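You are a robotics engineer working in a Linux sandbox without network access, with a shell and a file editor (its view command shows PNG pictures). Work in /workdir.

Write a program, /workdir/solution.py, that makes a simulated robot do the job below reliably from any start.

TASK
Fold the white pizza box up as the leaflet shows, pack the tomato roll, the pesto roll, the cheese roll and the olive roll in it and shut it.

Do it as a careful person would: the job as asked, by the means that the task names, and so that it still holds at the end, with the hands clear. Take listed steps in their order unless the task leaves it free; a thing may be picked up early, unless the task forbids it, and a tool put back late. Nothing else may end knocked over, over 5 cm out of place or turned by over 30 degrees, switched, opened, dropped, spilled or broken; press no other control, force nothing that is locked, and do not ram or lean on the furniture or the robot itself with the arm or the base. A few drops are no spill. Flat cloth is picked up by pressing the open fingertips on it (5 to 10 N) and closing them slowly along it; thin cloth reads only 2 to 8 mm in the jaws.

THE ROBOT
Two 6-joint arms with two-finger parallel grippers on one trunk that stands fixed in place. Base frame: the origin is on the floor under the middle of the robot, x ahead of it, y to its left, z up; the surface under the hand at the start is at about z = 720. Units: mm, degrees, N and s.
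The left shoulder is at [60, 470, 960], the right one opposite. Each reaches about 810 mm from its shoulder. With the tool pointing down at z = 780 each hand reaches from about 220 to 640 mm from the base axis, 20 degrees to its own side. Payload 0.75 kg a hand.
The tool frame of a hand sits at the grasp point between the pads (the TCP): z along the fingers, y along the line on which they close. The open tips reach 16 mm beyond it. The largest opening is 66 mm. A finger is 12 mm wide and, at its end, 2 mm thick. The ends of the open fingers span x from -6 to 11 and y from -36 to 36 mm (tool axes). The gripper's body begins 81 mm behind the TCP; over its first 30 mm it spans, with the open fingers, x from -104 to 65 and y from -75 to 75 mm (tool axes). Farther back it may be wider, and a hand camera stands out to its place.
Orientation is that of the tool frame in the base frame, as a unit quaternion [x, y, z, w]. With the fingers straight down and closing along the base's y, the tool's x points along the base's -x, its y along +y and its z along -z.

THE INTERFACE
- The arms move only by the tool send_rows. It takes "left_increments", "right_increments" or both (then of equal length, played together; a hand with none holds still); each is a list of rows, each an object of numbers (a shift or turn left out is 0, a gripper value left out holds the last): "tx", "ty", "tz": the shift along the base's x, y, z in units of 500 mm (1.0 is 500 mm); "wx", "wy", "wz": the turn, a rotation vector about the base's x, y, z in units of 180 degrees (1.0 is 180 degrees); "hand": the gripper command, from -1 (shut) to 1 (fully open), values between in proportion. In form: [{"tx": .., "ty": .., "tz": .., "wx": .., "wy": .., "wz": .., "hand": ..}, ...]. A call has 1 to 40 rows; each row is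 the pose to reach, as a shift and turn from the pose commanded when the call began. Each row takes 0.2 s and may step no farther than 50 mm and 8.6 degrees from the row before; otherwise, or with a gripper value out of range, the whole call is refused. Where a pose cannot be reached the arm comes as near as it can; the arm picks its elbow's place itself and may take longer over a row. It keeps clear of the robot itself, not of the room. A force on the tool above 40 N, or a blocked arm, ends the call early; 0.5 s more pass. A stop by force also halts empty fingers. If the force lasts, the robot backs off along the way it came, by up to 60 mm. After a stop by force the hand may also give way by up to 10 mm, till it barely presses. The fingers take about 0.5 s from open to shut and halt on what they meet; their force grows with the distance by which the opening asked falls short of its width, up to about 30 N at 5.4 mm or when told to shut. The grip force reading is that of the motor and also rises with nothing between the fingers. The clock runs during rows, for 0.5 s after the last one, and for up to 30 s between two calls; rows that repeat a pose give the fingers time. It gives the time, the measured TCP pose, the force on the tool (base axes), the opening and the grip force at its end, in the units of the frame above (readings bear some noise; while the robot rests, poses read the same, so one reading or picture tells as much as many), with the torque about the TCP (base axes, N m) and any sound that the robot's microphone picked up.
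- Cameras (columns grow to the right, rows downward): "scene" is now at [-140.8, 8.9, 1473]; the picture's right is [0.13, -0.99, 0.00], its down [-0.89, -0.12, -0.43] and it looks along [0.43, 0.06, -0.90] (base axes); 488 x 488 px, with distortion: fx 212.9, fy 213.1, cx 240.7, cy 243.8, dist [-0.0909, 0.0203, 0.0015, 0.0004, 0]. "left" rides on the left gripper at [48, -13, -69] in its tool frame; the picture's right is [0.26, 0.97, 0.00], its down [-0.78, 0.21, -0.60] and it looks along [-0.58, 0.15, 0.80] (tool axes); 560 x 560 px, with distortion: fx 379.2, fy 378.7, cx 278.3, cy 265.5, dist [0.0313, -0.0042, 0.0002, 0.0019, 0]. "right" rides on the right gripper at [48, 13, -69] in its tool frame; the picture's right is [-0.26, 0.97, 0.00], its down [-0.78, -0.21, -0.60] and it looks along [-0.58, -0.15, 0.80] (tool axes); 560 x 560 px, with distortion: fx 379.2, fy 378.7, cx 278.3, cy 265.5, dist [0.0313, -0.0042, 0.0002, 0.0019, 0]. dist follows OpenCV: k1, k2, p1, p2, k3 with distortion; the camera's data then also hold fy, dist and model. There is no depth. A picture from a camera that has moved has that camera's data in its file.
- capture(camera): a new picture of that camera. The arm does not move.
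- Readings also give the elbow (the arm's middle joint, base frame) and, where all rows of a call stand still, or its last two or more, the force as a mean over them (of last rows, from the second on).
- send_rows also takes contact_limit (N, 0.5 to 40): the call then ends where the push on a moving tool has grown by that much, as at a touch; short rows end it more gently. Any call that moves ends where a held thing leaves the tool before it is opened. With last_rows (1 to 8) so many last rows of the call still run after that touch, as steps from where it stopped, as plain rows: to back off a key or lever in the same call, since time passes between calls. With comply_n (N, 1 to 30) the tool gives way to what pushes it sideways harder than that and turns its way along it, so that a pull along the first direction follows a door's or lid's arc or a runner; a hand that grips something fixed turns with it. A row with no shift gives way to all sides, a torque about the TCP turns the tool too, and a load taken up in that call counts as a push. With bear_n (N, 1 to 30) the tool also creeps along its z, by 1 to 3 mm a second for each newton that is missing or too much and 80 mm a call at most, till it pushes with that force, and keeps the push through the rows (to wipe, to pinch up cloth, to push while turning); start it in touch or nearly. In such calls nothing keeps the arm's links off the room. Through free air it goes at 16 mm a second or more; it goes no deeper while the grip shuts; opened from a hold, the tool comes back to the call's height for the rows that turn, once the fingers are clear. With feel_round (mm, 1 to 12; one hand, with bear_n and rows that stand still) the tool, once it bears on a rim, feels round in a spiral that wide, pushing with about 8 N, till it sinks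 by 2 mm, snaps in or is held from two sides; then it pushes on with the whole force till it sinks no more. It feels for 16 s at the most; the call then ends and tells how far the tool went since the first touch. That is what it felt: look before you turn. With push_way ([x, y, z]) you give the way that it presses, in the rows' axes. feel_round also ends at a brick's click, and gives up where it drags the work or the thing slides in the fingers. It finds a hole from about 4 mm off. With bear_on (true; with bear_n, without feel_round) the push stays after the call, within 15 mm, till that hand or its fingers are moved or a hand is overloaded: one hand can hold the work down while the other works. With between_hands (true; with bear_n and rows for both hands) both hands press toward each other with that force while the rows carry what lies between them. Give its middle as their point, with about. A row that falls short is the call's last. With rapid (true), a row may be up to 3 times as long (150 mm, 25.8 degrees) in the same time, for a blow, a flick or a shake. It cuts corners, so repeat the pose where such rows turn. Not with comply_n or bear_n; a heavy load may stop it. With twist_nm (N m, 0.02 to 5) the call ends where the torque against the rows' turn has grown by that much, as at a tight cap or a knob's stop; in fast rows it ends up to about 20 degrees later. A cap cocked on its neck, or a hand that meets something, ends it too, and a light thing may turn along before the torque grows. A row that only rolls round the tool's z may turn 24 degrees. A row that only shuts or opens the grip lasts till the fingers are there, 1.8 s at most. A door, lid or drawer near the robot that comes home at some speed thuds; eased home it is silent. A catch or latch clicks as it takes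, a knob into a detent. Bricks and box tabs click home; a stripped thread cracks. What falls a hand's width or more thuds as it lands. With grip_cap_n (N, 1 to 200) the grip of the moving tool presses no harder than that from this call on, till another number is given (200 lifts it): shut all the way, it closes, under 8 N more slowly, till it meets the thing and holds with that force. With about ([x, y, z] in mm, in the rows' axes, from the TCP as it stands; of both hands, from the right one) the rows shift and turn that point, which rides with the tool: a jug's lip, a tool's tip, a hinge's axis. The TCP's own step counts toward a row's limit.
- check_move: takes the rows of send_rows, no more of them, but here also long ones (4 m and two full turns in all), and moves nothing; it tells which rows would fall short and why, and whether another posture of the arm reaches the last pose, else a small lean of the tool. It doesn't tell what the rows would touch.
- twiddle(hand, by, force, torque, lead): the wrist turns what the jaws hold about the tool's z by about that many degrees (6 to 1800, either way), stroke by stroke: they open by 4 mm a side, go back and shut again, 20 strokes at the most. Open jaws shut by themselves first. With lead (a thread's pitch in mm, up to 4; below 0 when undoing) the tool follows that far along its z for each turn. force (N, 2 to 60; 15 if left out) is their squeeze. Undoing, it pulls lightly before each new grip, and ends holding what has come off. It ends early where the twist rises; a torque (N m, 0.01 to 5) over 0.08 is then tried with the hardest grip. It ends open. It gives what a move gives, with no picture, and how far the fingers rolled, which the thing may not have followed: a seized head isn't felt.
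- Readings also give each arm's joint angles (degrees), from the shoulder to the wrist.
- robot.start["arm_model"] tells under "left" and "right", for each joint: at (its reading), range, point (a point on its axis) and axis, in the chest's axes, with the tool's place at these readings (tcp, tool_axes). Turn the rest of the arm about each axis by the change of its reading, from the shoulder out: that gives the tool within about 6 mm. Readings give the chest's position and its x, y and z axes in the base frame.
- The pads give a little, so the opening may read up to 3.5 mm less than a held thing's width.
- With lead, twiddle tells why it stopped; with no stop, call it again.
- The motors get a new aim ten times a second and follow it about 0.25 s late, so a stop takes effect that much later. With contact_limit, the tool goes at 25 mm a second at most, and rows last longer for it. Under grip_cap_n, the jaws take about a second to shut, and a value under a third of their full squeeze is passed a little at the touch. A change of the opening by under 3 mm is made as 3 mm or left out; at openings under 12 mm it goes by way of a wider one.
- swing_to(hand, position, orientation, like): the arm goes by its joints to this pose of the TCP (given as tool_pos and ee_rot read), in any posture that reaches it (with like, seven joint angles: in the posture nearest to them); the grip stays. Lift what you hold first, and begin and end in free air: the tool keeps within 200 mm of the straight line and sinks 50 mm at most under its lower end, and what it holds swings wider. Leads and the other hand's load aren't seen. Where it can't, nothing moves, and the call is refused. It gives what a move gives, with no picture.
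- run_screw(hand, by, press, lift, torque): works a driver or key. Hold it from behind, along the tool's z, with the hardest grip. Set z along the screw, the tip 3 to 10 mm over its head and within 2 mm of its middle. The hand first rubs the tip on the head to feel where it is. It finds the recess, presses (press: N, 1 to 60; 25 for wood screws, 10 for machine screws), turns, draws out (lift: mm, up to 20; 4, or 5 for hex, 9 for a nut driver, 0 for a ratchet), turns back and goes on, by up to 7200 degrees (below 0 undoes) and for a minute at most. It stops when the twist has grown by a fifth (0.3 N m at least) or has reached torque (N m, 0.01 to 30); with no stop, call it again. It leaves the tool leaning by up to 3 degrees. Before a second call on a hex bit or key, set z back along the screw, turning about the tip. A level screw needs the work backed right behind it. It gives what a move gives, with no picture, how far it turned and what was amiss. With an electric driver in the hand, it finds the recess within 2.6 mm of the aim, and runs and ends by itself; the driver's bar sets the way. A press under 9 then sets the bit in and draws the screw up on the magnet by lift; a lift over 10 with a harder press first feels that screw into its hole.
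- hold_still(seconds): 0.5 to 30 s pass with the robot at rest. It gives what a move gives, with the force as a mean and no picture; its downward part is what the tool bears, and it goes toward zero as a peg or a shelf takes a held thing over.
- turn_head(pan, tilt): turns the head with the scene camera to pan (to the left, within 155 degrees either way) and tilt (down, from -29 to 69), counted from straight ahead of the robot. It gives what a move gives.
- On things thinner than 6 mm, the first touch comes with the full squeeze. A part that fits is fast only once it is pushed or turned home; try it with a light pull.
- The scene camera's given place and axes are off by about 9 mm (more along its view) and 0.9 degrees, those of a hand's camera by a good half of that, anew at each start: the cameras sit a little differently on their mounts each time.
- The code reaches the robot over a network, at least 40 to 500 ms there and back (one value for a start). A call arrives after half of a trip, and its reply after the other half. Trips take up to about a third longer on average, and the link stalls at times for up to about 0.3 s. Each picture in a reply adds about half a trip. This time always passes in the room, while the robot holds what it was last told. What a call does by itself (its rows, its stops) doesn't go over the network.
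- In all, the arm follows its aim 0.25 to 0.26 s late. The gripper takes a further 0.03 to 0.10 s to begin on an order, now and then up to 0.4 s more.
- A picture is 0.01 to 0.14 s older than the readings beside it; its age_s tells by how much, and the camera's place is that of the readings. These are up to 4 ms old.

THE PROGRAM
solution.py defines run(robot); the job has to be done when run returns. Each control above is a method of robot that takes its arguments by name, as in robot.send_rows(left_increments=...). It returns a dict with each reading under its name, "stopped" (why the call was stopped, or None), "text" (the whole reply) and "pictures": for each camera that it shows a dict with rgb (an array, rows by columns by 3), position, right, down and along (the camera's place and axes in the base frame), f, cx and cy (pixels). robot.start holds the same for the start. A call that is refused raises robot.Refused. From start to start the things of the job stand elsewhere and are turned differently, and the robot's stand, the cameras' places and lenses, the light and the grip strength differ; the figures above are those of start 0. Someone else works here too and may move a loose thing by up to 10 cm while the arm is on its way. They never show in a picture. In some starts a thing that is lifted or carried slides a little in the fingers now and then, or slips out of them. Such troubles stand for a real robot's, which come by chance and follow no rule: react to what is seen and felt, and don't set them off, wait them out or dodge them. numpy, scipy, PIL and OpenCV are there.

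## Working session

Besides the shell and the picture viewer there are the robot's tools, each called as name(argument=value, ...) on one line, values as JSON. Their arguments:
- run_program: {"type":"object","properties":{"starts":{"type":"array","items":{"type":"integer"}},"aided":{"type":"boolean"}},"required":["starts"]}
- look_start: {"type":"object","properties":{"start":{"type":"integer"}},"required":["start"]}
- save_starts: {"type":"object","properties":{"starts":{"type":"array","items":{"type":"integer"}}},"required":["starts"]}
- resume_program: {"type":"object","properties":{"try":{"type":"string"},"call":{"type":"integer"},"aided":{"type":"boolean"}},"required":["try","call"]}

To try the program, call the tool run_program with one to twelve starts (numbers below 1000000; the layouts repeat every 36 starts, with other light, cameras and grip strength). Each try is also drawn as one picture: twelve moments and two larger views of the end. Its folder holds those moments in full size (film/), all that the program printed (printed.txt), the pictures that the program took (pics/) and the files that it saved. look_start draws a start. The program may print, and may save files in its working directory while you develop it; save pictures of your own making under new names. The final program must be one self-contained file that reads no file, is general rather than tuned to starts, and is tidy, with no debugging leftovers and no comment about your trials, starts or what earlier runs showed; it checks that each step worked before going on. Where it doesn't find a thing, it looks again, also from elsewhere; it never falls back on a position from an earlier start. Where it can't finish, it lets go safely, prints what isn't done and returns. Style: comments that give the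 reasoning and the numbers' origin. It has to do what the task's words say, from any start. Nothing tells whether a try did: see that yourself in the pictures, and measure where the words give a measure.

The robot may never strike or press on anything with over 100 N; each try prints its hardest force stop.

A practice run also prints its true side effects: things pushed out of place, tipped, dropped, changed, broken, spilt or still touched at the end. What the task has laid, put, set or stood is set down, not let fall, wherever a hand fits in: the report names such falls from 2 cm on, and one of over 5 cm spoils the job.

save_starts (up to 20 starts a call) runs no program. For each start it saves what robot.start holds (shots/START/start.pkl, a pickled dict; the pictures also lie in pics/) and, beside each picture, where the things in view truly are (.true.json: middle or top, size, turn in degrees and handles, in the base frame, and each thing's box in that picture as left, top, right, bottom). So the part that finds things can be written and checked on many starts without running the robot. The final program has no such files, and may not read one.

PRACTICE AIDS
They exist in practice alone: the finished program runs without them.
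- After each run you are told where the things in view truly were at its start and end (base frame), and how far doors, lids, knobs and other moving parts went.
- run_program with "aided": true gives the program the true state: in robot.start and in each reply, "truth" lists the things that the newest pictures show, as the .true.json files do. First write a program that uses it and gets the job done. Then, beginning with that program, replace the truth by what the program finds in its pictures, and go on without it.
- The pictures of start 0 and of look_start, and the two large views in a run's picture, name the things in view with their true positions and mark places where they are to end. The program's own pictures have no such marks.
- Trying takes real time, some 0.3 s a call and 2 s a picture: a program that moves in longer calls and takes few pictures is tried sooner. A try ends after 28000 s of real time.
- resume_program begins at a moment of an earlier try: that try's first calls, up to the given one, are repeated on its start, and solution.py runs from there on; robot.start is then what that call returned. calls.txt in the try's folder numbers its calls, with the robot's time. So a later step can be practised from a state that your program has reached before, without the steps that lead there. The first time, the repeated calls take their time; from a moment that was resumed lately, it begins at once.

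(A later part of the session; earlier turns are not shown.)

```bash
cd /workdir && ls -la . src dev && wc -l src/* dev/*.py && cat src/a_arm.py
```

```text
.:
total 96
drwxr-xr-x  9 agent agent  4096 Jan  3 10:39 .
drwxr-xr-x 22 root  root   4096 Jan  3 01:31 ..
drwxr-xr-x  2 agent agent  4096 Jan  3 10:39 dev
drwxr-xr-x  2 agent agent  4096 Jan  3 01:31 pics
drwxr-xr-x 60 agent agent  4096 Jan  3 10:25 runs
drwxr-xr-x 42 agent agent  4096 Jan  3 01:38 shots
-rw-r--r--  1 agent agent 54618 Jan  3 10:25 solution.py
drwxr-xr-x  2 agent agent  4096 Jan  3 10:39 src
drwxr-xr-x  3 agent agent  4096 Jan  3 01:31 start0
-rw-r--r--  1 agent agent   827 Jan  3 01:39 tab.py
drwxr-xr-x  2 agent agent  4096 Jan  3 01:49 v

dev:
total 464
drwxr-xr-x 2 agent agent   4096 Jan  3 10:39 .
drwxr-xr-x 9 agent agent   4096 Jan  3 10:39 ..
-rw-r--r-- 1 agent agent    841 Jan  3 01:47 a1.py
-rw-r--r-- 1 agent agent    565 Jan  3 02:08 a10.py
-rw-r--r-- 1 agent agent    686 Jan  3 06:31 a11.py
-rw-r--r-- 1 agent agent   1229 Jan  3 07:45 a12.py
-rw-r--r-- 1 agent agent    507 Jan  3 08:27 a13.py
-rw-r--r-- 1 agent agent   1033 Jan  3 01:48 a2.py
-rw-r--r-- 1 agent agent    375 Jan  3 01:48 a3.py
-rw-r--r-- 1 agent agent    626 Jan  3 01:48 a4.py
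-rw-r--r-- 1 agent agent   1705 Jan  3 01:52 a5.py
-rw-r--r-- 1 agent agent   2020 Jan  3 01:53 a6.py
-rw-r--r-- 1 agent agent    463 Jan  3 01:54 a7.py
-rw-r--r-- 1 agent agent    783 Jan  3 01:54 a8.py
-rw-r--r-- 1 agent agent    969 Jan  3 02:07 a9.py
-rw-r--r-- 1 agent agent    965 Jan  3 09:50 b1.py
-rw-r--r-- 1 agent agent    705 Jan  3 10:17 b2.py
-rw-r--r-- 1 agent agent   1013 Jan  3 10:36 b3.py
-rw-r--r-- 1 agent agent    795 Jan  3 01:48 cam.py
-rw-r--r-- 1 agent agent    473 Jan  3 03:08 crop.py
-rw-r--r-- 1 agent agent   2574 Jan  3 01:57 dry.py
-rw-r--r-- 1 agent agent   1641 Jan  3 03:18 e10.py
-rw-r--r-- 1 agent agent   1722 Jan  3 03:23 e11.py
-rw-r--r-- 1 agent agent    307 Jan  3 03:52 e12.py
-rw-r--r-- 1 agent agent    432 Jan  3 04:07 e13.py
-rw-r--r-- 1 agent agent   1216 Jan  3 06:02 e14.py
-rw-r--r-- 1 agent agent    411 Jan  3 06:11 e15.py
-rw-r--r-- 1 agent agent    712 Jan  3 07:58 e16.py
-rw-r--r-- 1 agent agent    382 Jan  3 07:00 e17.py
-rw-r--r-- 1 agent agent   1096 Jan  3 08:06 e18.py
-rw-r--r-- 1 agent agent   1248 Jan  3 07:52 e19.py
-rw-r--r-- 1 agent agent   1829 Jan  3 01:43 e2.py
-rw-r--r-- 1 agent agent    717 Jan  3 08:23 e20.py
-rw-r--r-- 1 agent agent    796 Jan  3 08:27 e21.py
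-rw-r--r-- 1 agent agent    692 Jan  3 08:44 e22.py
-rw-r--r-- 1 agent agent     73 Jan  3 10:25 e23.py
-rw-r--r-- 1 agent agent   1374 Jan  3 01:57 e3.py
-rw-r--r-- 1 agent agent    312 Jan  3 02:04 e4.py
-rw-r--r-- 1 agent agent   1561 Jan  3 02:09 e5.py
-rw-r--r-- 1 agent agent   1177 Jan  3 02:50 e6.py
-rw-r--r-- 1 agent agent   1157 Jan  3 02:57 e7.py
-rw-r--r-- 1 agent agent   1505 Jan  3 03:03 e8.py
-rw-r--r-- 1 agent agent   1445 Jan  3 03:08 e9.py
-rw-r--r-- 1 agent agent   4415 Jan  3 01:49 fit0.py
-rw-r--r-- 1 agent agent   4045 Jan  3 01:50 fit1.py
-rw-r--r-- 1 agent agent   7349 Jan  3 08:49 fold.py
-rw-r--r-- 1 agent agent   4832 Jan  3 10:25 harness.py
-rw-r--r-- 1 agent agent   2761 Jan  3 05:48 kin.py
-rw-r--r-- 1 agent agent    894 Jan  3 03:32 lay.py
-rw-r--r-- 1 agent agent    575 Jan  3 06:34 lib.py
-rwxr-xr-x 1 agent agent    305 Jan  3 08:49 mk.sh
-rw-r--r-- 1 agent agent    883 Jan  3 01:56 mont.py
-rw-r--r-- 1 agent agent   6468 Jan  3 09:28 mot.py
-rw-r--r-- 1 agent agent  18267 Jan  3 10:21 new.py
-rw-r--r-- 1 agent agent 191139 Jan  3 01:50 obs.pkl
-rw-r--r-- 1 agent agent   7494 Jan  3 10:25 pipe.py
-rw-r--r-- 1 agent agent   1328 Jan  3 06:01 replay.py
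-rw-r--r-- 1 agent agent    671 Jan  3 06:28 tr.py
-rw-r--r-- 1 agent agent   1091 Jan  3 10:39 v1.py
-rw-r--r-- 1 agent agent   7374 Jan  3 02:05 vis.py

src:
total 44
drwxr-xr-x 2 agent agent  4096 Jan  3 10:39 .
drwxr-xr-x 9 agent agent  4096 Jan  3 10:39 ..
-rw-r--r-- 1 agent agent 19573 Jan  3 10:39 a_arm.py
-rw-r--r-- 1 agent agent 15357 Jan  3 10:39 b_see.py
   415 src/a_arm.py
   288 src/b_see.py
    18 dev/a1.py
    10 dev/a10.py
    13 dev/a11.py
    23 dev/a12.py
     8 dev/a13.py
    17 dev/a2.py
     7 dev/a3.py
    13 dev/a4.py
    27 dev/a5.py
    32 dev/a6.py
     4 dev/a7.py
    12 dev/a8.py
    14 dev/a9.py
    12 dev/b1.py
    13 dev/b2.py
    15 dev/b3.py
    14 dev/cam.py
     8 dev/crop.py
    42 dev/dry.py
    25 dev/e10.py
    24 dev/e11.py
     6 dev/e12.py
     6 dev/e13.py
    19 dev/e14.py
     8 dev/e15.py
    14 dev/e16.py
     8 dev/e17.py
    16 dev/e18.py
    15 dev/e19.py
    34 dev/e2.py
    13 dev/e20.py
    11 dev/e21.py
    12 dev/e22.py
     1 dev/e23.py
    25 dev/e3.py
     8 dev/e4.py
    24 dev/e5.py
    17 dev/e6.py
    19 dev/e7.py
    27 dev/e8.py
    23 dev/e9.py
    68 dev/fit0.py
    61 dev/fit1.py
   100 dev/fold.py
    78 dev/harness.py
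    52 dev/kin.py
    14 dev/lay.py
    13 dev/lib.py
    14 dev/mont.py
   101 dev/mot.py
   215 dev/new.py
   111 dev/pipe.py
    26 dev/replay.py
    12 dev/tr.py
    11 dev/v1.py
   111 dev/vis.py
  2347 total
"""Fold the pizza box as its leaflet shows, pack the four rolls and shut the lid.

The flat blank is the yardstick: its outline calibrates both arms and their cameras. From then
on a hinged model of the box is fitted to the hand cameras' pictures before and after each fold.
The left hand does most of the folding while the right one holds the card, which slides at less
than a newton. Units are mm, degrees, N and s. A pose is (position, 3x3 axes) in the base frame.
"""
import re

import cv2
import numpy as np
from scipy.ndimage import map_coordinates
from scipy.optimize import least_squares
from scipy.spatial.transform import Rotation


class GiveUp(Exception):
    """A step cannot be done."""


# ---------------------------------------------------------------------------------- geometry

TABLE = 720.0
UP = np.array([0, 0, 1.0])
DOWN = np.diag([-1.0, 1.0, -1.0])  # the tool's axes with the fingers down, closing along y
NO_PUSH = np.zeros(3)


def ray(angle):
    return np.array([np.cos(np.radians(angle)), np.sin(np.radians(angle))])


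def rx(angle):
    c, s = ray(angle)
    return np.array([[1, 0, 0], [0, c, -s], [0, s, c]])


def ry(angle):
    c, s = ray(angle)
    return np.array([[c, 0, s], [0, 1, 0], [-s, 0, c]])


def rz(angle):
    c, s = ray(angle)
    return np.array([[c, -s, 0], [s, c, 0], [0, 0, 1]])


def turn(vector):
    return Rotation.from_rotvec(np.asarray(vector, float), degrees=True).as_matrix()


def rotvec(axes):
    return Rotation.from_matrix(axes).as_rotvec(degrees=True)


def bearing(vector):
    return np.degrees(np.arctan2(vector[1], vector[0]))


def place(spot, points):
    """Points of a thing that lies on the table at spot = (x, y, yaw), in the base frame."""
    return np.asarray(points, float) @ rz(spot[2]).T + [spot[0], spot[1], TABLE]


def moved(pose, shift):
    return pose[0] + shift, pose[1]


def line(start, end, mm, degrees):
    """Poses on the straight way after start, at most so far apart."""
    shift, spin = end[0] - start[0], rotvec(end[1] @ start[1].T)
    n = int(max(np.linalg.norm(shift) / mm, np.linalg.norm(spin) / degrees) + 0.999) or 1
    return [(start[0] + shift * i / n, turn(spin * i / n) @ start[1]) for i in range(1, n + 1)]


def span(first, last, step):
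    """Evenly spaced values after first, up to last."""
    return np.linspace(first, last, int(abs(last - first) / step) + 2)[1:]


# -------------------------------------------------------------------------------- kinematics

# From robot.start["arm_model"]: link lengths, and the upper arm's built-in kink. The right
# arm's turning joints count the other way round than the left one's.
SHOULDER = {'left': np.array([60, 470, 960.0]), 'right': np.array([60, -470, 960.0])}
SENSE = {'left': -1, 'right': 1}
UPPER_ARM, KINK, FOREARM, HAND = 305.94, 11.31, 300.0, 200.0
TIP = np.array([4.3, 0, 16.0])  # between the fingers' ends, in the tool's axes
WIDE = 66.0  # the largest opening

# Balls (x, y, z, radius in the tool's axes) round the gripper's body, camera and fingers.
BALLS = np.array([(0, 55, -96, 25), (0, -55, -96, 25), (0, 20, -96, 30), (0, -20, -96, 30),
                  (-80, 0, -100, 28), (-45, 0, -115, 28), (45, 0, -80, 25), (4, 30, 0, 10),
                  (4, -30, 0, 10), (4, 38, -35, 20), (4, -38, -35, 20), (4, 42, -65, 25),
                  (4, -42, -65, 25), (0, 0, -140, 40), (0, 0, -200, 38)], float)
PLATFORM_X, PLATFORM_Z = 185, 833  # the front upper edge of the plate that the arms stand on


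def links(side, q):
    """The tool's pose, and each joint's axis and a point on it."""
    sense, shoulder = SENSE[side], SHOULDER[side]
    waist = rz(sense * q[0])
    elbow = shoulder + waist @ ry(q[1] + KINK) @ [0, 0, UPPER_ARM]
    forearm = waist @ ry(q[1] + q[2])
    wrist = elbow + forearm[:, 2] * FOREARM
    rolled = forearm @ rz(sense * q[3])
    tool = rolled @ ry(q[4]) @ rz(sense * q[5])
    axes = np.array([sense * UP, waist[:, 1], waist[:, 1], sense * forearm[:, 2], rolled[:, 1],
                     sense * tool[:, 2]])
    points = np.array([shoulder, shoulder, elbow, wrist, wrist, wrist])
    return wrist + tool[:, 2] * HAND, tool, axes, points


def forward(side, q):
    return links(side, q)[:2]


def inverse(side, pose, near=None):
    """Joint angles for a pose, with the wrist nearest to near; None if it is too far away."""
    sense, wrist = SENSE[side], pose[0] - pose[1][:, 2] * HAND - SHOULDER[side]
    cosine = (wrist @ wrist - UPPER_ARM ** 2 - FOREARM ** 2) / (2 * UPPER_ARM * FOREARM)
    if abs(cosine) > 1:
        return None
    waist, bend = bearing(wrist), np.degrees(np.arccos(cosine))
    tilt = bearing([wrist[2], np.hypot(*wrist[:2])]) - bearing([UPPER_ARM, 0] + FOREARM * ray(bend))
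    m = (rz(waist) @ ry(tilt + bend)).T @ pose[1]
    pitch = np.degrees(np.arccos(np.clip(m[2, 2], -1, 1)))
    ways = np.array([[sense * waist, tilt - KINK, bend + KINK, sense * bearing(k * m[:2, 2]),
                      k * pitch, sense * bearing([-k * m[2, 0], k * m[2, 1]])] for k in (1, -1)])
    if near is None:
        return ways[0]
    ways[:, 3::2] = near[3::2] + (ways[:, 3::2] - near[3::2] + 180) % 360 - 180
    return ways[abs(ways - near).sum(1).argmin()]


def jacobian(side, q):
    """Metres and radians of the tool for a radian of each joint."""
    position, _, axes, points = links(side, q)
    return np.vstack([np.cross(axes, position - points).T / 1000, axes.T])


def gravity(side, q):
    """The links' weight as a torque at each joint, in N m."""
    _, tool, axes, points = links(side, q)
    shoulder, elbow, wrist = points[1:4]
    # Kilograms, centre, and how many joints carry it; the masses are fitted to the arm's sag.
    masses = [(0.95, shoulder + 0.68 * (elbow - shoulder), 2),
              (0.4, elbow + 0.35 * (wrist - elbow), 3), (0.35, elbow + 0.8 * (wrist - elbow), 4),
              (0.1, wrist + tool @ [0, 0, 45], 5), (0.65, wrist + tool @ [-8, 0, 115], 6)]
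    torque = np.zeros(6)
    for mass, centre, n in masses:
        arm = (centre - points[:n]) / 1000
        torque[:n] += 9.81 * mass * (arm[:, 0] * axes[:n, 1] - arm[:, 1] * axes[:n, 0])
    return torque


def balls(side, q):
    """Centres and radii of the balls round the hand and the forearm."""
    position, tool, _, points = links(side, q)
    forearm = points[3] + np.outer([0.2, 0.4, 0.6, 0.8, 1], points[2] - points[3])
    return np.vstack([position + BALLS[:, :3] @ tool.T, forearm]), np.r_[BALLS[:, 3], [35] * 5]


def at(point, axes, opening=0.0):
    """The pose that puts the fingers' ends on a point.

    With an opening it is the end of the finger on the tool's +y side; below 0, the other one.
    """
    return np.asarray(point, float) - axes @ (TIP + [0, opening / 2, 0]), axes


# -------------------------------------------------------------------------------------- arms

# How each joint falls short of its command, fitted to commands and readings: degrees per N m
# of the links' weight, degrees lost to friction (fixed, and per N m), and degrees per N m that
# the command has to lie beyond a contact to press on it.
SAG = np.array([0, 0.187, 0.131, 0.93, 0.69, 0])
FRICTION = np.array([0.2, 0.56, 0.42, 0.12, 0.2, 0.15])
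LOAD_FRICTION = np.array([0, 0.08, 0.026, 0, 0, 0])
GIVE = np.array([0.3, 0.22, 0.25, 1.5, 1.5, 1.5])


class Arm:
    """One soft arm: where it truly is, and what to command so that it gets somewhere."""

    def __init__(self, side, reading):
        self.side, self.other = side, None
        self.errors = np.zeros(12)  # joint offsets; shift and turn of the camera on its mount
        self.friction = np.ones(6)  # this arm's friction, as a share of the usual
        self.doubt = np.eye(12) * 0.25 ** 2  # covariance of the commanded pose and the friction
        self.opening, self.push = WIDE, NO_PUSH
        self.read(reading)
        self.halt()
        centre, axes = camera_of(reading['pictures'][side])
        position, tool = forward(side, self.q)
        self.eye = tool.T @ (centre - position), tool.T @ axes[:, 2]

    def read(self, reading):
        side = self.side
        q = np.delete(reading[side + '_joint angles'], 2)
        # The position is read more finely than the angles, so it polishes the first three.
        j = np.radians(1000) * jacobian(side, q)[:3, :3]
        miss = reading[side + '_tool_pos'] - forward(side, q)[0]
        q[:3] += np.linalg.solve(j.T @ j + np.eye(3), j.T @ miss)
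        self.q, self.gap = q, reading[side + '_opening']

    def joints(self):
        return self.q + self.errors[:6]

    def pose(self):
        return forward(self.side, self.joints())

    def heading(self, point):
        return bearing(point - SHOULDER[self.side])

    def halt(self):
        """After a stop the robot counts its rows from where the arm is."""
        self.commanded = forward(self.side, self.q - SAG * gravity(self.side, self.q))
        self.aim, self.goal, self.lead = self.q.copy(), self.pose(), np.zeros(6)
        self.doubt[:6] = self.doubt[:, :6] = 0
        self.doubt[:6, :6] = np.diag([6, 6, 6, 0.8, 0.8, 0.8]) ** 2

    def command(self, pose, push):
        """The pose to ask for, so that the tool comes to this one and presses with push."""
        q = inverse(self.side, pose, self.aim + self.errors[:6])
        if q is None:
            raise GiveUp(f'the {self.side} hand cannot reach {pose[0].round()}')
        q = q - self.errors[:6]
        load = gravity(self.side, q)
        # Friction holds each joint back against the way that it last went.
        self.lead = np.clip(self.lead + (q - self.aim) / 0.06, -1, 1)
        self.aim = q
        if push[2] < -5:
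            self.lead[1] = 1
        rub = self.lead * self.friction * (FRICTION + LOAD_FRICTION * abs(load))
        press = GIVE * (jacobian(self.side, q)[:3].T @ push)
        return forward(self.side, q - SAG * load + rub + press)

    def learn(self, before):
        """A Kalman step on the commanded pose and the friction, after a move through free air."""
        load, asked = gravity(self.side, self.q), inverse(self.side, self.commanded, self.q)
        sliding = (abs(self.lead) > 0.99) & ((self.q - before) * self.lead > 0.7)
        if asked is None or abs(self.q[4]) < 12 or not sliding.any():
            return
        j = jacobian(self.side, self.q)
        j = np.vstack([np.radians(1000) * j[:3], self.commanded[1].T @ j[3:]])
        rub = self.lead * (FRICTION + LOAD_FRICTION * abs(load))
        h = np.c_[np.linalg.inv(j), -np.diag(rub)][sliding]
        miss = (self.q - asked - SAG * load + rub * self.friction)[sliding]
        noise = np.array([0.2, 0.2, 0.2, 0.5, 0.35, 0.5])[sliding]
        spread = h @ self.doubt @ h.T + np.diag(noise ** 2)
        if miss @ np.linalg.solve(spread, miss) > 40:  # so far off that it has met something
            return
        gain = self.doubt @ h.T @ np.linalg.inv(spread)
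        step = gain @ miss
        self.doubt += np.diag(np.repeat([0.15, 0.02, 0.005, 0.005], 3) ** 2) - gain @ h @ self.doubt
        self.commanded = self.commanded[0] + step[:3], self.commanded[1] @ turn(step[3:6])
        self.friction = self.friction + step[6:]

    def room(self, q):
        """The distance that the arm would keep from the other one and from the platform."""
        mine, radii = balls(self.side, q)
        theirs, their_radii = balls(self.other.side, self.other.joints())
        apart = np.linalg.norm(mine[:, None] - theirs, axis=2) - radii[:, None] - their_radii
        plate = np.hypot(*np.maximum(mine[:, ::2] - [PLATFORM_X, PLATFORM_Z], 0).T) - radii - 16
        return min(apart.min(), plate.min())

    def strain(self, poses):
        """How awkward a run of poses is; infinite where the arm cannot follow it."""
        q, worst = None, 0
        for pose in poses:
            q = inverse(self.side, pose, q)
            # A few degrees inside the joints' ranges, and short of a stretched elbow.
            if q is None or q[1] > 66 or q[2] < 32 or q[4] > 121 or q[4] < -100:
                return np.inf
            room, rolls = self.room(q), abs(q[3::2])
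            if room < 0 or rolls.max() > 168:
                return np.inf
            worst = max(worst, 2 * max(0, 25 - room) + max(0, 50 - q[2]) + max(0, 30 - abs(q[4]))
                        + np.maximum(rolls - 90, 0).sum() / 5)
        return worst

    def choose(self, options, poses_of, cost=lambda option: 0):
        """The way of doing a move that is least awkward and costs least."""
        options = list(options)
        marks = [self.strain(poses_of(option)) + cost(option) for option in options]
        if min(marks) == np.inf:
            raise GiveUp(f'the {self.side} hand cannot reach {poses_of(options[0])[0][0].round()}')
        return options[int(np.argmin(marks))]


class Rig:
    """Both arms. A waypoint is (pose, opening, push)."""

    def __init__(self, robot):
        self.robot = robot
        self.left, self.right = self.arms = Arm('left', robot.start), Arm('right', robot.start)
        self.left.other, self.right.other = self.right, self.left

    def send(self, paths, **options):
        """Play {arm: waypoints}; gives the reply and, if cut short, the waypoint it was at."""
        orders = {arm: [(arm.command(pose, push), opening) for pose, opening, push in path]
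                  for arm, path in paths.items()}
        last = {arm: arm.commanded for arm in paths}
        rows, waypoint_of_row = {arm: [] for arm in paths}, []
        for i in range(len(next(iter(paths.values())))):
            # A row may step 50 mm and 8.6 degrees.
            n = max(len(line(last[arm], orders[arm][i][0], 48, 8.3)) for arm in paths)
            waypoint_of_row += [i] * n
            for arm in paths:
                (position, axes), opening = orders[arm][i]
                shift, spin = position - last[arm][0], rotvec(axes @ last[arm][1].T)
                rows[arm] += [(last[arm][0] + shift * k / n, turn(spin * k / n) @ last[arm][1], opening)
                              for k in range(1, n + 1)]
                last[arm] = position, axes
        done = 0
        while done < len(waypoint_of_row):
            steps = {arm: np.array([[*(position - arm.commanded[0]) / 500,
                                     *rotvec(axes @ arm.commanded[1].T) / 180, 2 * opening / WIDE - 1]
                                    for position, axes, opening in rows[arm][done:done + 40]]).clip(-9, 9)
                     for arm in paths}
            # A call ends before its turn comes near half a circle, where the rotation vector jumps.
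            n = min(np.r_[np.linalg.norm(s[:, 3:6], axis=1) > 0.94, True].argmax() for s in steps.values())
            keys = ('tx', 'ty', 'tz', 'wx', 'wy', 'wz', 'hand')
            reply = self.robot.send_rows(**options, **{
                arm.side + '_increments': [dict(zip(keys, row)) for row in steps[arm][:n].tolist()]
                for arm in paths})
            for arm in paths:
                arm.commanded = rows[arm][done + n - 1][:2]
            for arm in self.arms:
                arm.read(reply)
            if reply['stopped'] or 'approached as far' in reply['text']:
                for arm in self.arms if reply['stopped'] else paths:
                    arm.halt()
                row = re.search(r'row (\d+)', reply['stopped'] or '')
                return reply, waypoint_of_row[done + min(n, int(row[1]) if row else n) - 1]
            done += n
        return reply, None

    def play(self, paths, free=False, carrying=False, **options):
        """Follow {arm: waypoints}; free says that the way leads through free air."""
        n = max(map(len, paths.values()))
        paths = {arm: path + path[-1:] * (n - len(path)) for arm, path in paths.items()}
        before = {arm: arm.q.copy() for arm in paths}
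        # A stop also takes the push off the other hand, which then has to press again.
        holding = {arm: (arm.goal, arm.opening, arm.push) for arm in self.arms
                   if arm not in paths and arm.push.any()}
        for _ in range(12):
            for arm, path in paths.items():
                arm.goal, arm.opening, arm.push = path[-1]
            reply, reached = self.send(paths, **options)
            if reached is None:
                break
            free = False
            if carrying or 'held thing left' not in (reply['stopped'] or ''):
                for arm in paths:
                    arm.push = NO_PUSH
                if holding:
                    self.play({arm: [waypoint] * 2 for arm, waypoint in holding.items()})
                break
            # Card that gives way between the fingers counts as lost too; the fold goes on.
            paths = {arm: path[reached:] for arm, path in paths.items()}
            n = len(next(iter(paths.values())))
            paths.update({arm: [waypoint] * n for arm, waypoint in holding.items()})
        if free:
            for arm in paths:
                arm.learn(before[arm])
        return reply

    def go(self, arm, *poses, opening=None, push=NO_PUSH, mm=15, degrees=7, rest=0, **options):
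        """Straight lines through the poses, in rows of so many mm, then rest rows at the end."""
        opening, path = arm.opening if opening is None else opening, []
        for start, end in zip((arm.goal,) + poses, poses):
            path += [(pose, opening, np.array(push, float)) for pose in line(start, end, mm, degrees)]
        return self.play({arm: path + path[-1:] * rest}, **options)

    def grip(self, arm, opening, cap=200, rest=2, **options):
        return self.go(arm, arm.goal, opening=opening, rest=rest, grip_cap_n=cap, **options)

    def rise(self, arm, height=70):
        arm.goal = arm.pose()[0], arm.goal[1]
        self.go(arm, moved(arm.goal, height * UP), free=True)

    def wait(self, seconds):
        return self.robot.hold_still(seconds=seconds)

    def travel(self, arm, pose, obstacles, opening=WIDE):
        """Go by the joints, on the lowest way that keeps clear of the obstacles' points."""
        def clearance(q):
            centres, radii = balls(arm.side, q)
            apart = np.linalg.norm(centres[:, None] - obstacles, axis=2).min(1)
            return min((np.minimum(apart, centres[:, 2] - TABLE) - radii).min(), arm.room(q))

        first, final = arm.aim + arm.errors[:6], inverse(arm.side, pose)
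        if final is None:
            raise GiveUp(f'the {arm.side} hand cannot reach {pose[0].round()}')
        wanted, best = min(20, clearance(first), clearance(final)) - 3, (-np.inf, None)
        for up_first, up_last in ((0, 0), (0, 80), (80, 0), (80, 80), (0, 160), (160, 0), (160, 160)):
            stops = [first, inverse(arm.side, moved(arm.goal, up_first * UP), first),
                     inverse(arm.side, moved(pose, up_last * UP), final), final]
            if any(q is None for q in stops):
                continue
            way = np.vstack([np.linspace(a, b, int(abs(b - a).max() / 1.5) + 2)[1:]
                             for a, b in zip(stops, stops[1:])])
            best = max(best, (min(map(clearance, way[::2])), way), key=lambda b: b[0])
            if best[0] >= wanted:
                break
        if best[1] is None:
            raise GiveUp(f'the {arm.side} arm is stretched too far')
        path, last = [], arm.goal
        for q in best[1]:
            if len(line(last, forward(arm.side, q), 28, 6)) > 1:
                last = forward(arm.side, q)
                path.append((last, opening, NO_PUSH))
        return self.play({arm: path + [(pose, opening, NO_PUSH)] * 2}, free=True, grip_cap_n=200)
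```

```bash
cd /workdir && cat src/b_see.py
```

```text
# ----------------------------------------------------------------------------------- the box

CARD = 3.0  # its thickness; the creases turn about the middle of it


def mirrored(half):
    return half + [(-u, v) for u, v in half[::-1]]


def panel_table():
    """name: (parent, a point of its crease, the way out from the crease, convex outline).

    All in the flat blank's own axes, as measured in close pictures of it: from the middle of
    the floor, v towards the lid and u to the right of that, which is away from the robot.
    """
    def strip(parent, half_width, crease, end):
        outline = mirrored([(half_width, crease), (half_width, end)])
        return parent, (0, crease), 90 * np.sign(end), outline

    panels = {'floor': (None, (0, 0), 0, mirrored([(99, -94), (99, 94)])),
              'front wall': strip('floor', 100, -94, -145.1),
              'wall top': strip('front wall', 95.5, -145.1, -152),
              'inner wall': strip('wall top', 95.5, -152, -201.5),
              'back wall': strip('floor', 99, 94, 145),
              'lid': strip('back wall', 94.3, 145, 323),
              'lid flap': ('lid', (0, 323), 90, mirrored([(88, 323), (79, 364.5)]))}
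    side = [(99, -91), (150.2, -91), (150.2, 91), (99, 91)]
    ear = [(102.2, 90.7), (148.2, 90.7), (148.2, 129), (140, 150), (102.2, 150)]
    wing = [(94.3, 149.5), (105, 152.5), (120, 166.5), (137, 194), (137, 298), (94.3, 315)]
    for name, s in (('far', 1), ('near', -1)):
        panels[name + ' side'] = 'floor', (s * 99, 0), 90 - s * 90, np.array(side) * [s, 1]
        panels[name + ' wing'] = 'lid', (s * 94.3, 285), 90 - s * 90, np.array(wing) * [s, 1]
        for end, e in (('front', -1), ('back', 1)):
            outline = np.array(ear) * [s, e]
            panels[f'{name} {end} ear'] = name + ' side', (s * 127, e * 90.7), e * 90, outline
    return panels


class Panel:
    """One stiff piece of the card, with points along its rim and all over it."""

    def __init__(self, parent, crease, way_out, outline):
        self.parent, self.crease, self.way_out = parent, np.array([*crease, 0.0]), way_out
        corners = np.array(outline, float)
        ends = np.roll(corners, -1, 0)
        lengths = np.linalg.norm(ends - corners, axis=1)
        normals = (ends - corners)[:, ::-1] * [1, -1] / lengths[:, None]
        self.normals = normals * np.sign(((corners - corners.mean(0)) * normals).sum(1))[:, None]
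        self.limits = (corners * self.normals).sum(1)
        rim = [[*(a + (b - a) * t), 0, *normal, 0]
               for a, b, normal, length in zip(corners, ends, self.normals, lengths) if length > 8
               for t in np.linspace(3 / length, 1 - 3 / length, max(2, int(length / 5)))]
        self.rim, self.outward = np.hsplit(np.array(rim), 2)
        self.width = ((corners - crease) @ ray(way_out)).max()
        low, high = corners.min(0), corners.max(0)
        grid = np.mgrid[low[0]:high[0]:22, low[1]:high[1]:22, 0:1].reshape(3, -1).T
        self.cloud = np.vstack([self.rim[::3], grid[self.holds(grid)]])

    def holds(self, points, margin=0.0):
        return (points[:, :2] @ self.normals.T <= self.limits + margin).all(1)


PANELS = {name: Panel(*shape) for name, shape in panel_table().items()}


class Box:
    """The box's spot (x, y, yaw) and the angles of its creases, 0 when flat."""

    def __init__(self, spot, angles=()):
        self.spot = np.array(spot, float)
        self.angles = {**dict.fromkeys(PANELS, 0.0), **dict(angles)}

    def but(self, spot=None, angles=()):
        return Box(self.spot if spot is None else spot, {**self.angles, **dict(angles)})

    def frames(self):
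        """name: (shift, axes) that take the flat blank's points to where that panel is now."""
        frames = {None: (place(self.spot, [0, 0, CARD / 2]), rz(self.spot[2]))}
        for name, panel in PANELS.items():
            shift, axes = frames[panel.parent]
            if self.angles[name]:
                folded = axes @ rz(panel.way_out) @ ry(-self.angles[name]) @ rz(-panel.way_out)
                shift, axes = shift + (axes - folded) @ panel.crease, folded
            frames[name] = shift, axes
        return frames

    def crease(self, name):
        """A point of a crease, and axes there: x out along the unfolded flap, z out of its inside."""
        panel = PANELS[name]
        shift, axes = self.frames()[panel.parent]
        return shift + axes @ panel.crease, axes @ rz(panel.way_out)

    def cloud(self):
        frames = self.frames()
        return np.vstack([frames[name][0] + panel.cloud @ frames[name][1].T for name, panel in PANELS.items()])

    def edges(self, eye):
        """The rim points that, seen from eye, have white card on one side only.

        Gives for each its panel's number, and the point and its outward normal on the flat blank.
        """
        frames, found = self.frames(), []
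        for k, (name, panel) in enumerate(PANELS.items()):
            local_eye = frames[name][1].T @ (eye - frames[name][0])
            sight = local_eye - panel.rim
            sight /= np.linalg.norm(sight, axis=1)[:, None]
            # Rims that no crease joins to another panel show their brown cut, if they face the eye.
            cut = ~np.any([other.holds(panel.rim + panel.outward, 0.1) for other in PANELS.values()], 0)
            brown = cut & ((sight * panel.outward).sum(1) > 0.4)
            rows = np.c_[np.full(len(sight), k), panel.rim + np.sign(local_eye[2]) * CARD / 2 * UP,
                         panel.outward, brown]
            found.append(rows[abs(sight[:, 2]) > 0.08])
        found = np.vstack(found)
        owner, flat, outward, brown = found[:, 0].astype(int), found[:, 1:4], found[:, 4:7], found[:, 7] > 0
        beside, seen = self.points(owner, flat + 2 * outward), np.ones(len(owner), bool)
        for k, (name, panel) in enumerate(PANELS.items()):
            shift, axes = frames[name]
            local_eye, sight = axes.T @ (eye - shift), (beside - eye) @ axes
            depth = -local_eye[2] / np.where(sight[:, 2] == 0, 1e-9, sight[:, 2])
            hit = (owner != k) & (depth > 0) & panel.holds(local_eye + sight * depth[:, None], 1.5)
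            seen &= ~(hit & ((depth < 1) | ~brown))
        return owner[seen], flat[seen], outward[seen]

    def points(self, owner, flat):
        frames = self.frames()
        shifts, axes = (np.array([frames[name][k] for name in PANELS]) for k in (0, 1))
        return shifts[owner] + np.einsum('nij,nj->ni', axes[owner], flat)


def carried_by(name):
    """The numbers of a panel and of those that hang on it."""
    family = {name}
    for other, panel in PANELS.items():
        if panel.parent in family:
            family.add(other)
    return [k for k, other in enumerate(PANELS) if other in family]


# ------------------------------------------------------------------------------------ seeing

def camera_of(picture):
    u, _, v = np.linalg.svd(np.array([picture['right'], picture['down'], picture['along']]).T)
    return np.array(picture['position'], float), u @ v


class View:
    """A picture with its lens, and the place of its camera."""

    def __init__(self, picture, arm=None):
        self.rgb = picture['rgb'].astype(np.float32)
        self.lens = [picture[key] for key in ('f', 'fy', 'cx', 'cy')] + list(picture['dist'][:4])
        self.told = self.camera = camera_of(picture)
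        if arm:
            self.side, self.q = arm.side, arm.q.copy()
            self.camera = self.corrected(arm.errors)
        smooth = cv2.GaussianBlur(self.rgb, (0, 0), 0.8)
        red, green, blue = np.moveaxis(smooth, 2, 0)
        # The robot is the only large black thing over the table.
        dark = (smooth.max(2) < 0.36 * np.percentile(smooth.max(2), 90)).astype(np.uint8)
        size = 11 if arm else 3
        dark = cv2.morphologyEx(dark, cv2.MORPH_OPEN, np.ones((size, size)))
        self.open = cv2.dilate(dark, np.ones((size + 2, size + 2))) == 0
        # Wood and the card's brown cut have about half as much blue as red, whatever the shade;
        # the board has three fifths as much green as red, the table four fifths.
        self.white = (blue - 0.5 * red) / 100
        self.reddish = (red - green) / (red + 20) / 0.2

    def corrected(self, errors):
        """The hand camera's place, given the errors of its arm."""
        (read, read_axes), (true, axes) = forward(self.side, self.q), forward(self.side, self.q + errors[:6])
        return (true + axes @ (read_axes.T @ (self.told[0] - read) + errors[6:9]),
                axes @ turn(errors[9:]) @ read_axes.T @ self.told[1])

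    def pixels(self, points, camera=None):
        centre, axes = camera or self.camera
        fx, fy, cx, cy, k1, k2, p1, p2 = self.lens
        x, y, z = np.moveaxis((points - centre) @ axes, -1, 0)
        x, y = x / np.maximum(z, 5), y / np.maximum(z, 5)
        r = np.minimum(x * x + y * y, 3)  # beyond the picture's corners the lens model fails
        radial = 1 + k1 * r + k2 * r * r
        return np.stack([fx * (x * radial + 2 * p1 * x * y + p2 * (r + 2 * x * x)) + cx,
                         fy * (y * radial + 2 * p2 * x * y + p1 * (r + 2 * y * y)) + cy], -1)

    def sample(self, image, pixels):
        """The image at the nearest pixels; 0 outside it."""
        padded = np.pad(image, [(1, 1)] * 2 + [(0, 0)] * (image.ndim - 2))
        index = np.clip(pixels + 1.5, 0, len(padded) - 1).astype(int)
        return padded[index[..., 1], index[..., 0]]

    def normals(self, points, outward, along):
        """Pixels of edge points, and the edge's outward normal in the picture."""
        pixels = self.pixels(points)
        across = (self.pixels(points + along) - pixels)[:, ::-1] * [1, -1]
        across *= np.sign((across * (self.pixels(points + outward) - pixels)).sum(1))[:, None]
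        return pixels, across / (np.linalg.norm(across, axis=1)[:, None] + 1e-9)

    def slopes(self, image, blur):
        """The way in which the image falls; every clear edge counts the same, as about 1."""
        smooth = cv2.GaussianBlur(image, (0, 0), blur)
        slopes = -np.dstack(np.gradient(smooth)[::-1]) * blur * 2.5 / 0.35
        slopes /= np.maximum(1, np.linalg.norm(slopes, axis=2))[..., None]
        return slopes * self.open[..., None]

    def search(self, image, edges, spot, reach, turns, step):
        """Slide and turn a thing's edges (points, outward, along) to where the image shows them."""
        pixel = np.linalg.norm(place(spot, [0, 0, 0]) - self.camera[0]) / self.lens[0]
        slopes = self.slopes(image, max(1.2, 0.7 * step / pixel))
        shifts = np.mgrid[-reach:reach + 1:step, -reach:reach + 1:step, 0:1].reshape(3, -1).T
        middle, best = place(spot, [0, 0, 0]), (-np.inf, spot)
        points, outward, along = (e[::len(e) // 150 + 1] for e in edges)
        for angle in turns:
            axes = rz(angle)
            turned = middle + (points - middle) @ axes.T
            normals = self.normals(turned, outward @ axes.T, along @ axes.T)[1]
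            score = (self.sample(slopes, self.pixels(turned + shifts[:, None])) * normals).sum(2).mean(1)
            best = max(best, (score.max(), spot + [*shifts[score.argmax(), :2], angle]), key=lambda b: b[0])
        return best

    def nearest_edges(self, image, pixels, normals, reach):
        """Where the image falls most steeply near each pixel, along its normal, and if it does."""
        steps = np.arange(-reach - 1, reach + 1.1, 0.5)
        probes = pixels[:, None] + normals[:, None] * steps[:, None]
        values = map_coordinates(image, [probes[..., 1], probes[..., 0]], order=1, mode='nearest')
        fall = (values[:, :-2] - values[:, 2:]) * self.sample(self.open, probes[:, 1:-1])
        k = (fall * np.exp(-0.5 * (steps[1:-1] / reach) ** 2))[:, 1:-1].argmax(1) + 1
        before, peak, after = (fall[np.arange(len(k)), k + i] for i in (-1, 0, 1))
        vertex = 0.5 * (before - after) / np.minimum(before - 2 * peak + after, -1e-6)
        return pixels + normals * (steps[1:-1][k] + 0.5 * np.clip(vertex, -1, 1))[:, None], peak > 0.06

    def box_edges(self, box, edges=None):
        """The box's visible edges in the base frame: points, outward and along."""
        owner, flat, outward = edges or box.edges(self.camera[0])
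        points = box.points(owner, flat)
        return (points, box.points(owner, flat + outward) - points,
                box.points(owner, flat + np.cross(outward, UP)) - points)

    def scan(self, box, name, angles):
        """The box with that angle of a crease at which its flap's edges show best."""
        slopes = self.slopes(self.white, 2.5)

        def score(trial):
            pixels, normals = self.normals(*self.box_edges(trial))
            # An edge that is in plain view and doesn't show counts against the angle.
            return ((self.sample(slopes, pixels) * normals).sum(1) - 0.35 * self.sample(self.open, pixels)).sum()

        return max((box.but(angles={name: angle}) for angle in angles), key=score)

    def fit(self, box, creases=(), reaches=(9, 5, 3), slack=1.0):
        """Fit the box's spot and these creases to the nearest edges.

        The camera may be off by slack times 1.5 mm and 0.3 degrees. Gives the box, the edges
        found (points, pixels, normals), and for each panel how many were found and looked for.
        """
        start, first_camera = box, self.camera
        spread = np.r_[40, 40, 15, slack * np.repeat([1.5, 0.3], 3), [15] * len(creases)]

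        def guess(x):
            angles = {name: start.angles[name] + change for name, change in zip(creases, x[9:])}
            return start.but(start.spot + x[:3], angles), (first_camera[0] + x[3:6], turn(x[6:9]) @ first_camera[1])

        def misses(x):
            trial, camera = guess(x)
            return ((self.pixels(trial.points(owner, flat), camera) - found) * normals).sum(1)

        x = np.zeros(len(spread))
        for reach in reaches:
            edges = box.edges(self.camera[0])
            pixels, normals = self.normals(*self.box_edges(box, edges))
            in_view = self.sample(self.open, pixels)
            found, good = self.nearest_edges(self.white, pixels, normals, reach)
            owner, flat, found, normals = (e[good & in_view] for e in (edges[0], edges[1], found, normals))
            for _ in range(3):
                # Far misses are other edges. Neighbours err alike, so each counts as 2.5 px off.
                weight = 0.4 / np.sqrt(1 + (misses(x) / max(0.6, reach / 5)) ** 2)
                x = least_squares(lambda x: np.r_[weight * misses(x), x / spread], x, max_nfev=2).x
            box, self.camera = guess(x)
        close = abs(misses(x)) < 1.5
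        counts = np.array([np.bincount(o, minlength=len(PANELS)) for o in (owner[close], edges[0][in_view])])
        self.camera = first_camera
        return box, (box.points(owner, flat)[close], found[close], normals[close]), counts

    def from_above(self, image, middle, reach, step):
        """The image on the level plane through middle, rows along x, and where it is in view."""
        grid = middle + np.moveaxis(np.mgrid[-reach:reach:step, -reach:reach:step, 0:1][..., 0], 0, 2)
        pixels = self.pixels(grid).astype(np.float32)
        return grid, cv2.remap(image, pixels, None, cv2.INTER_LINEAR), self.sample(self.open, pixels)
```

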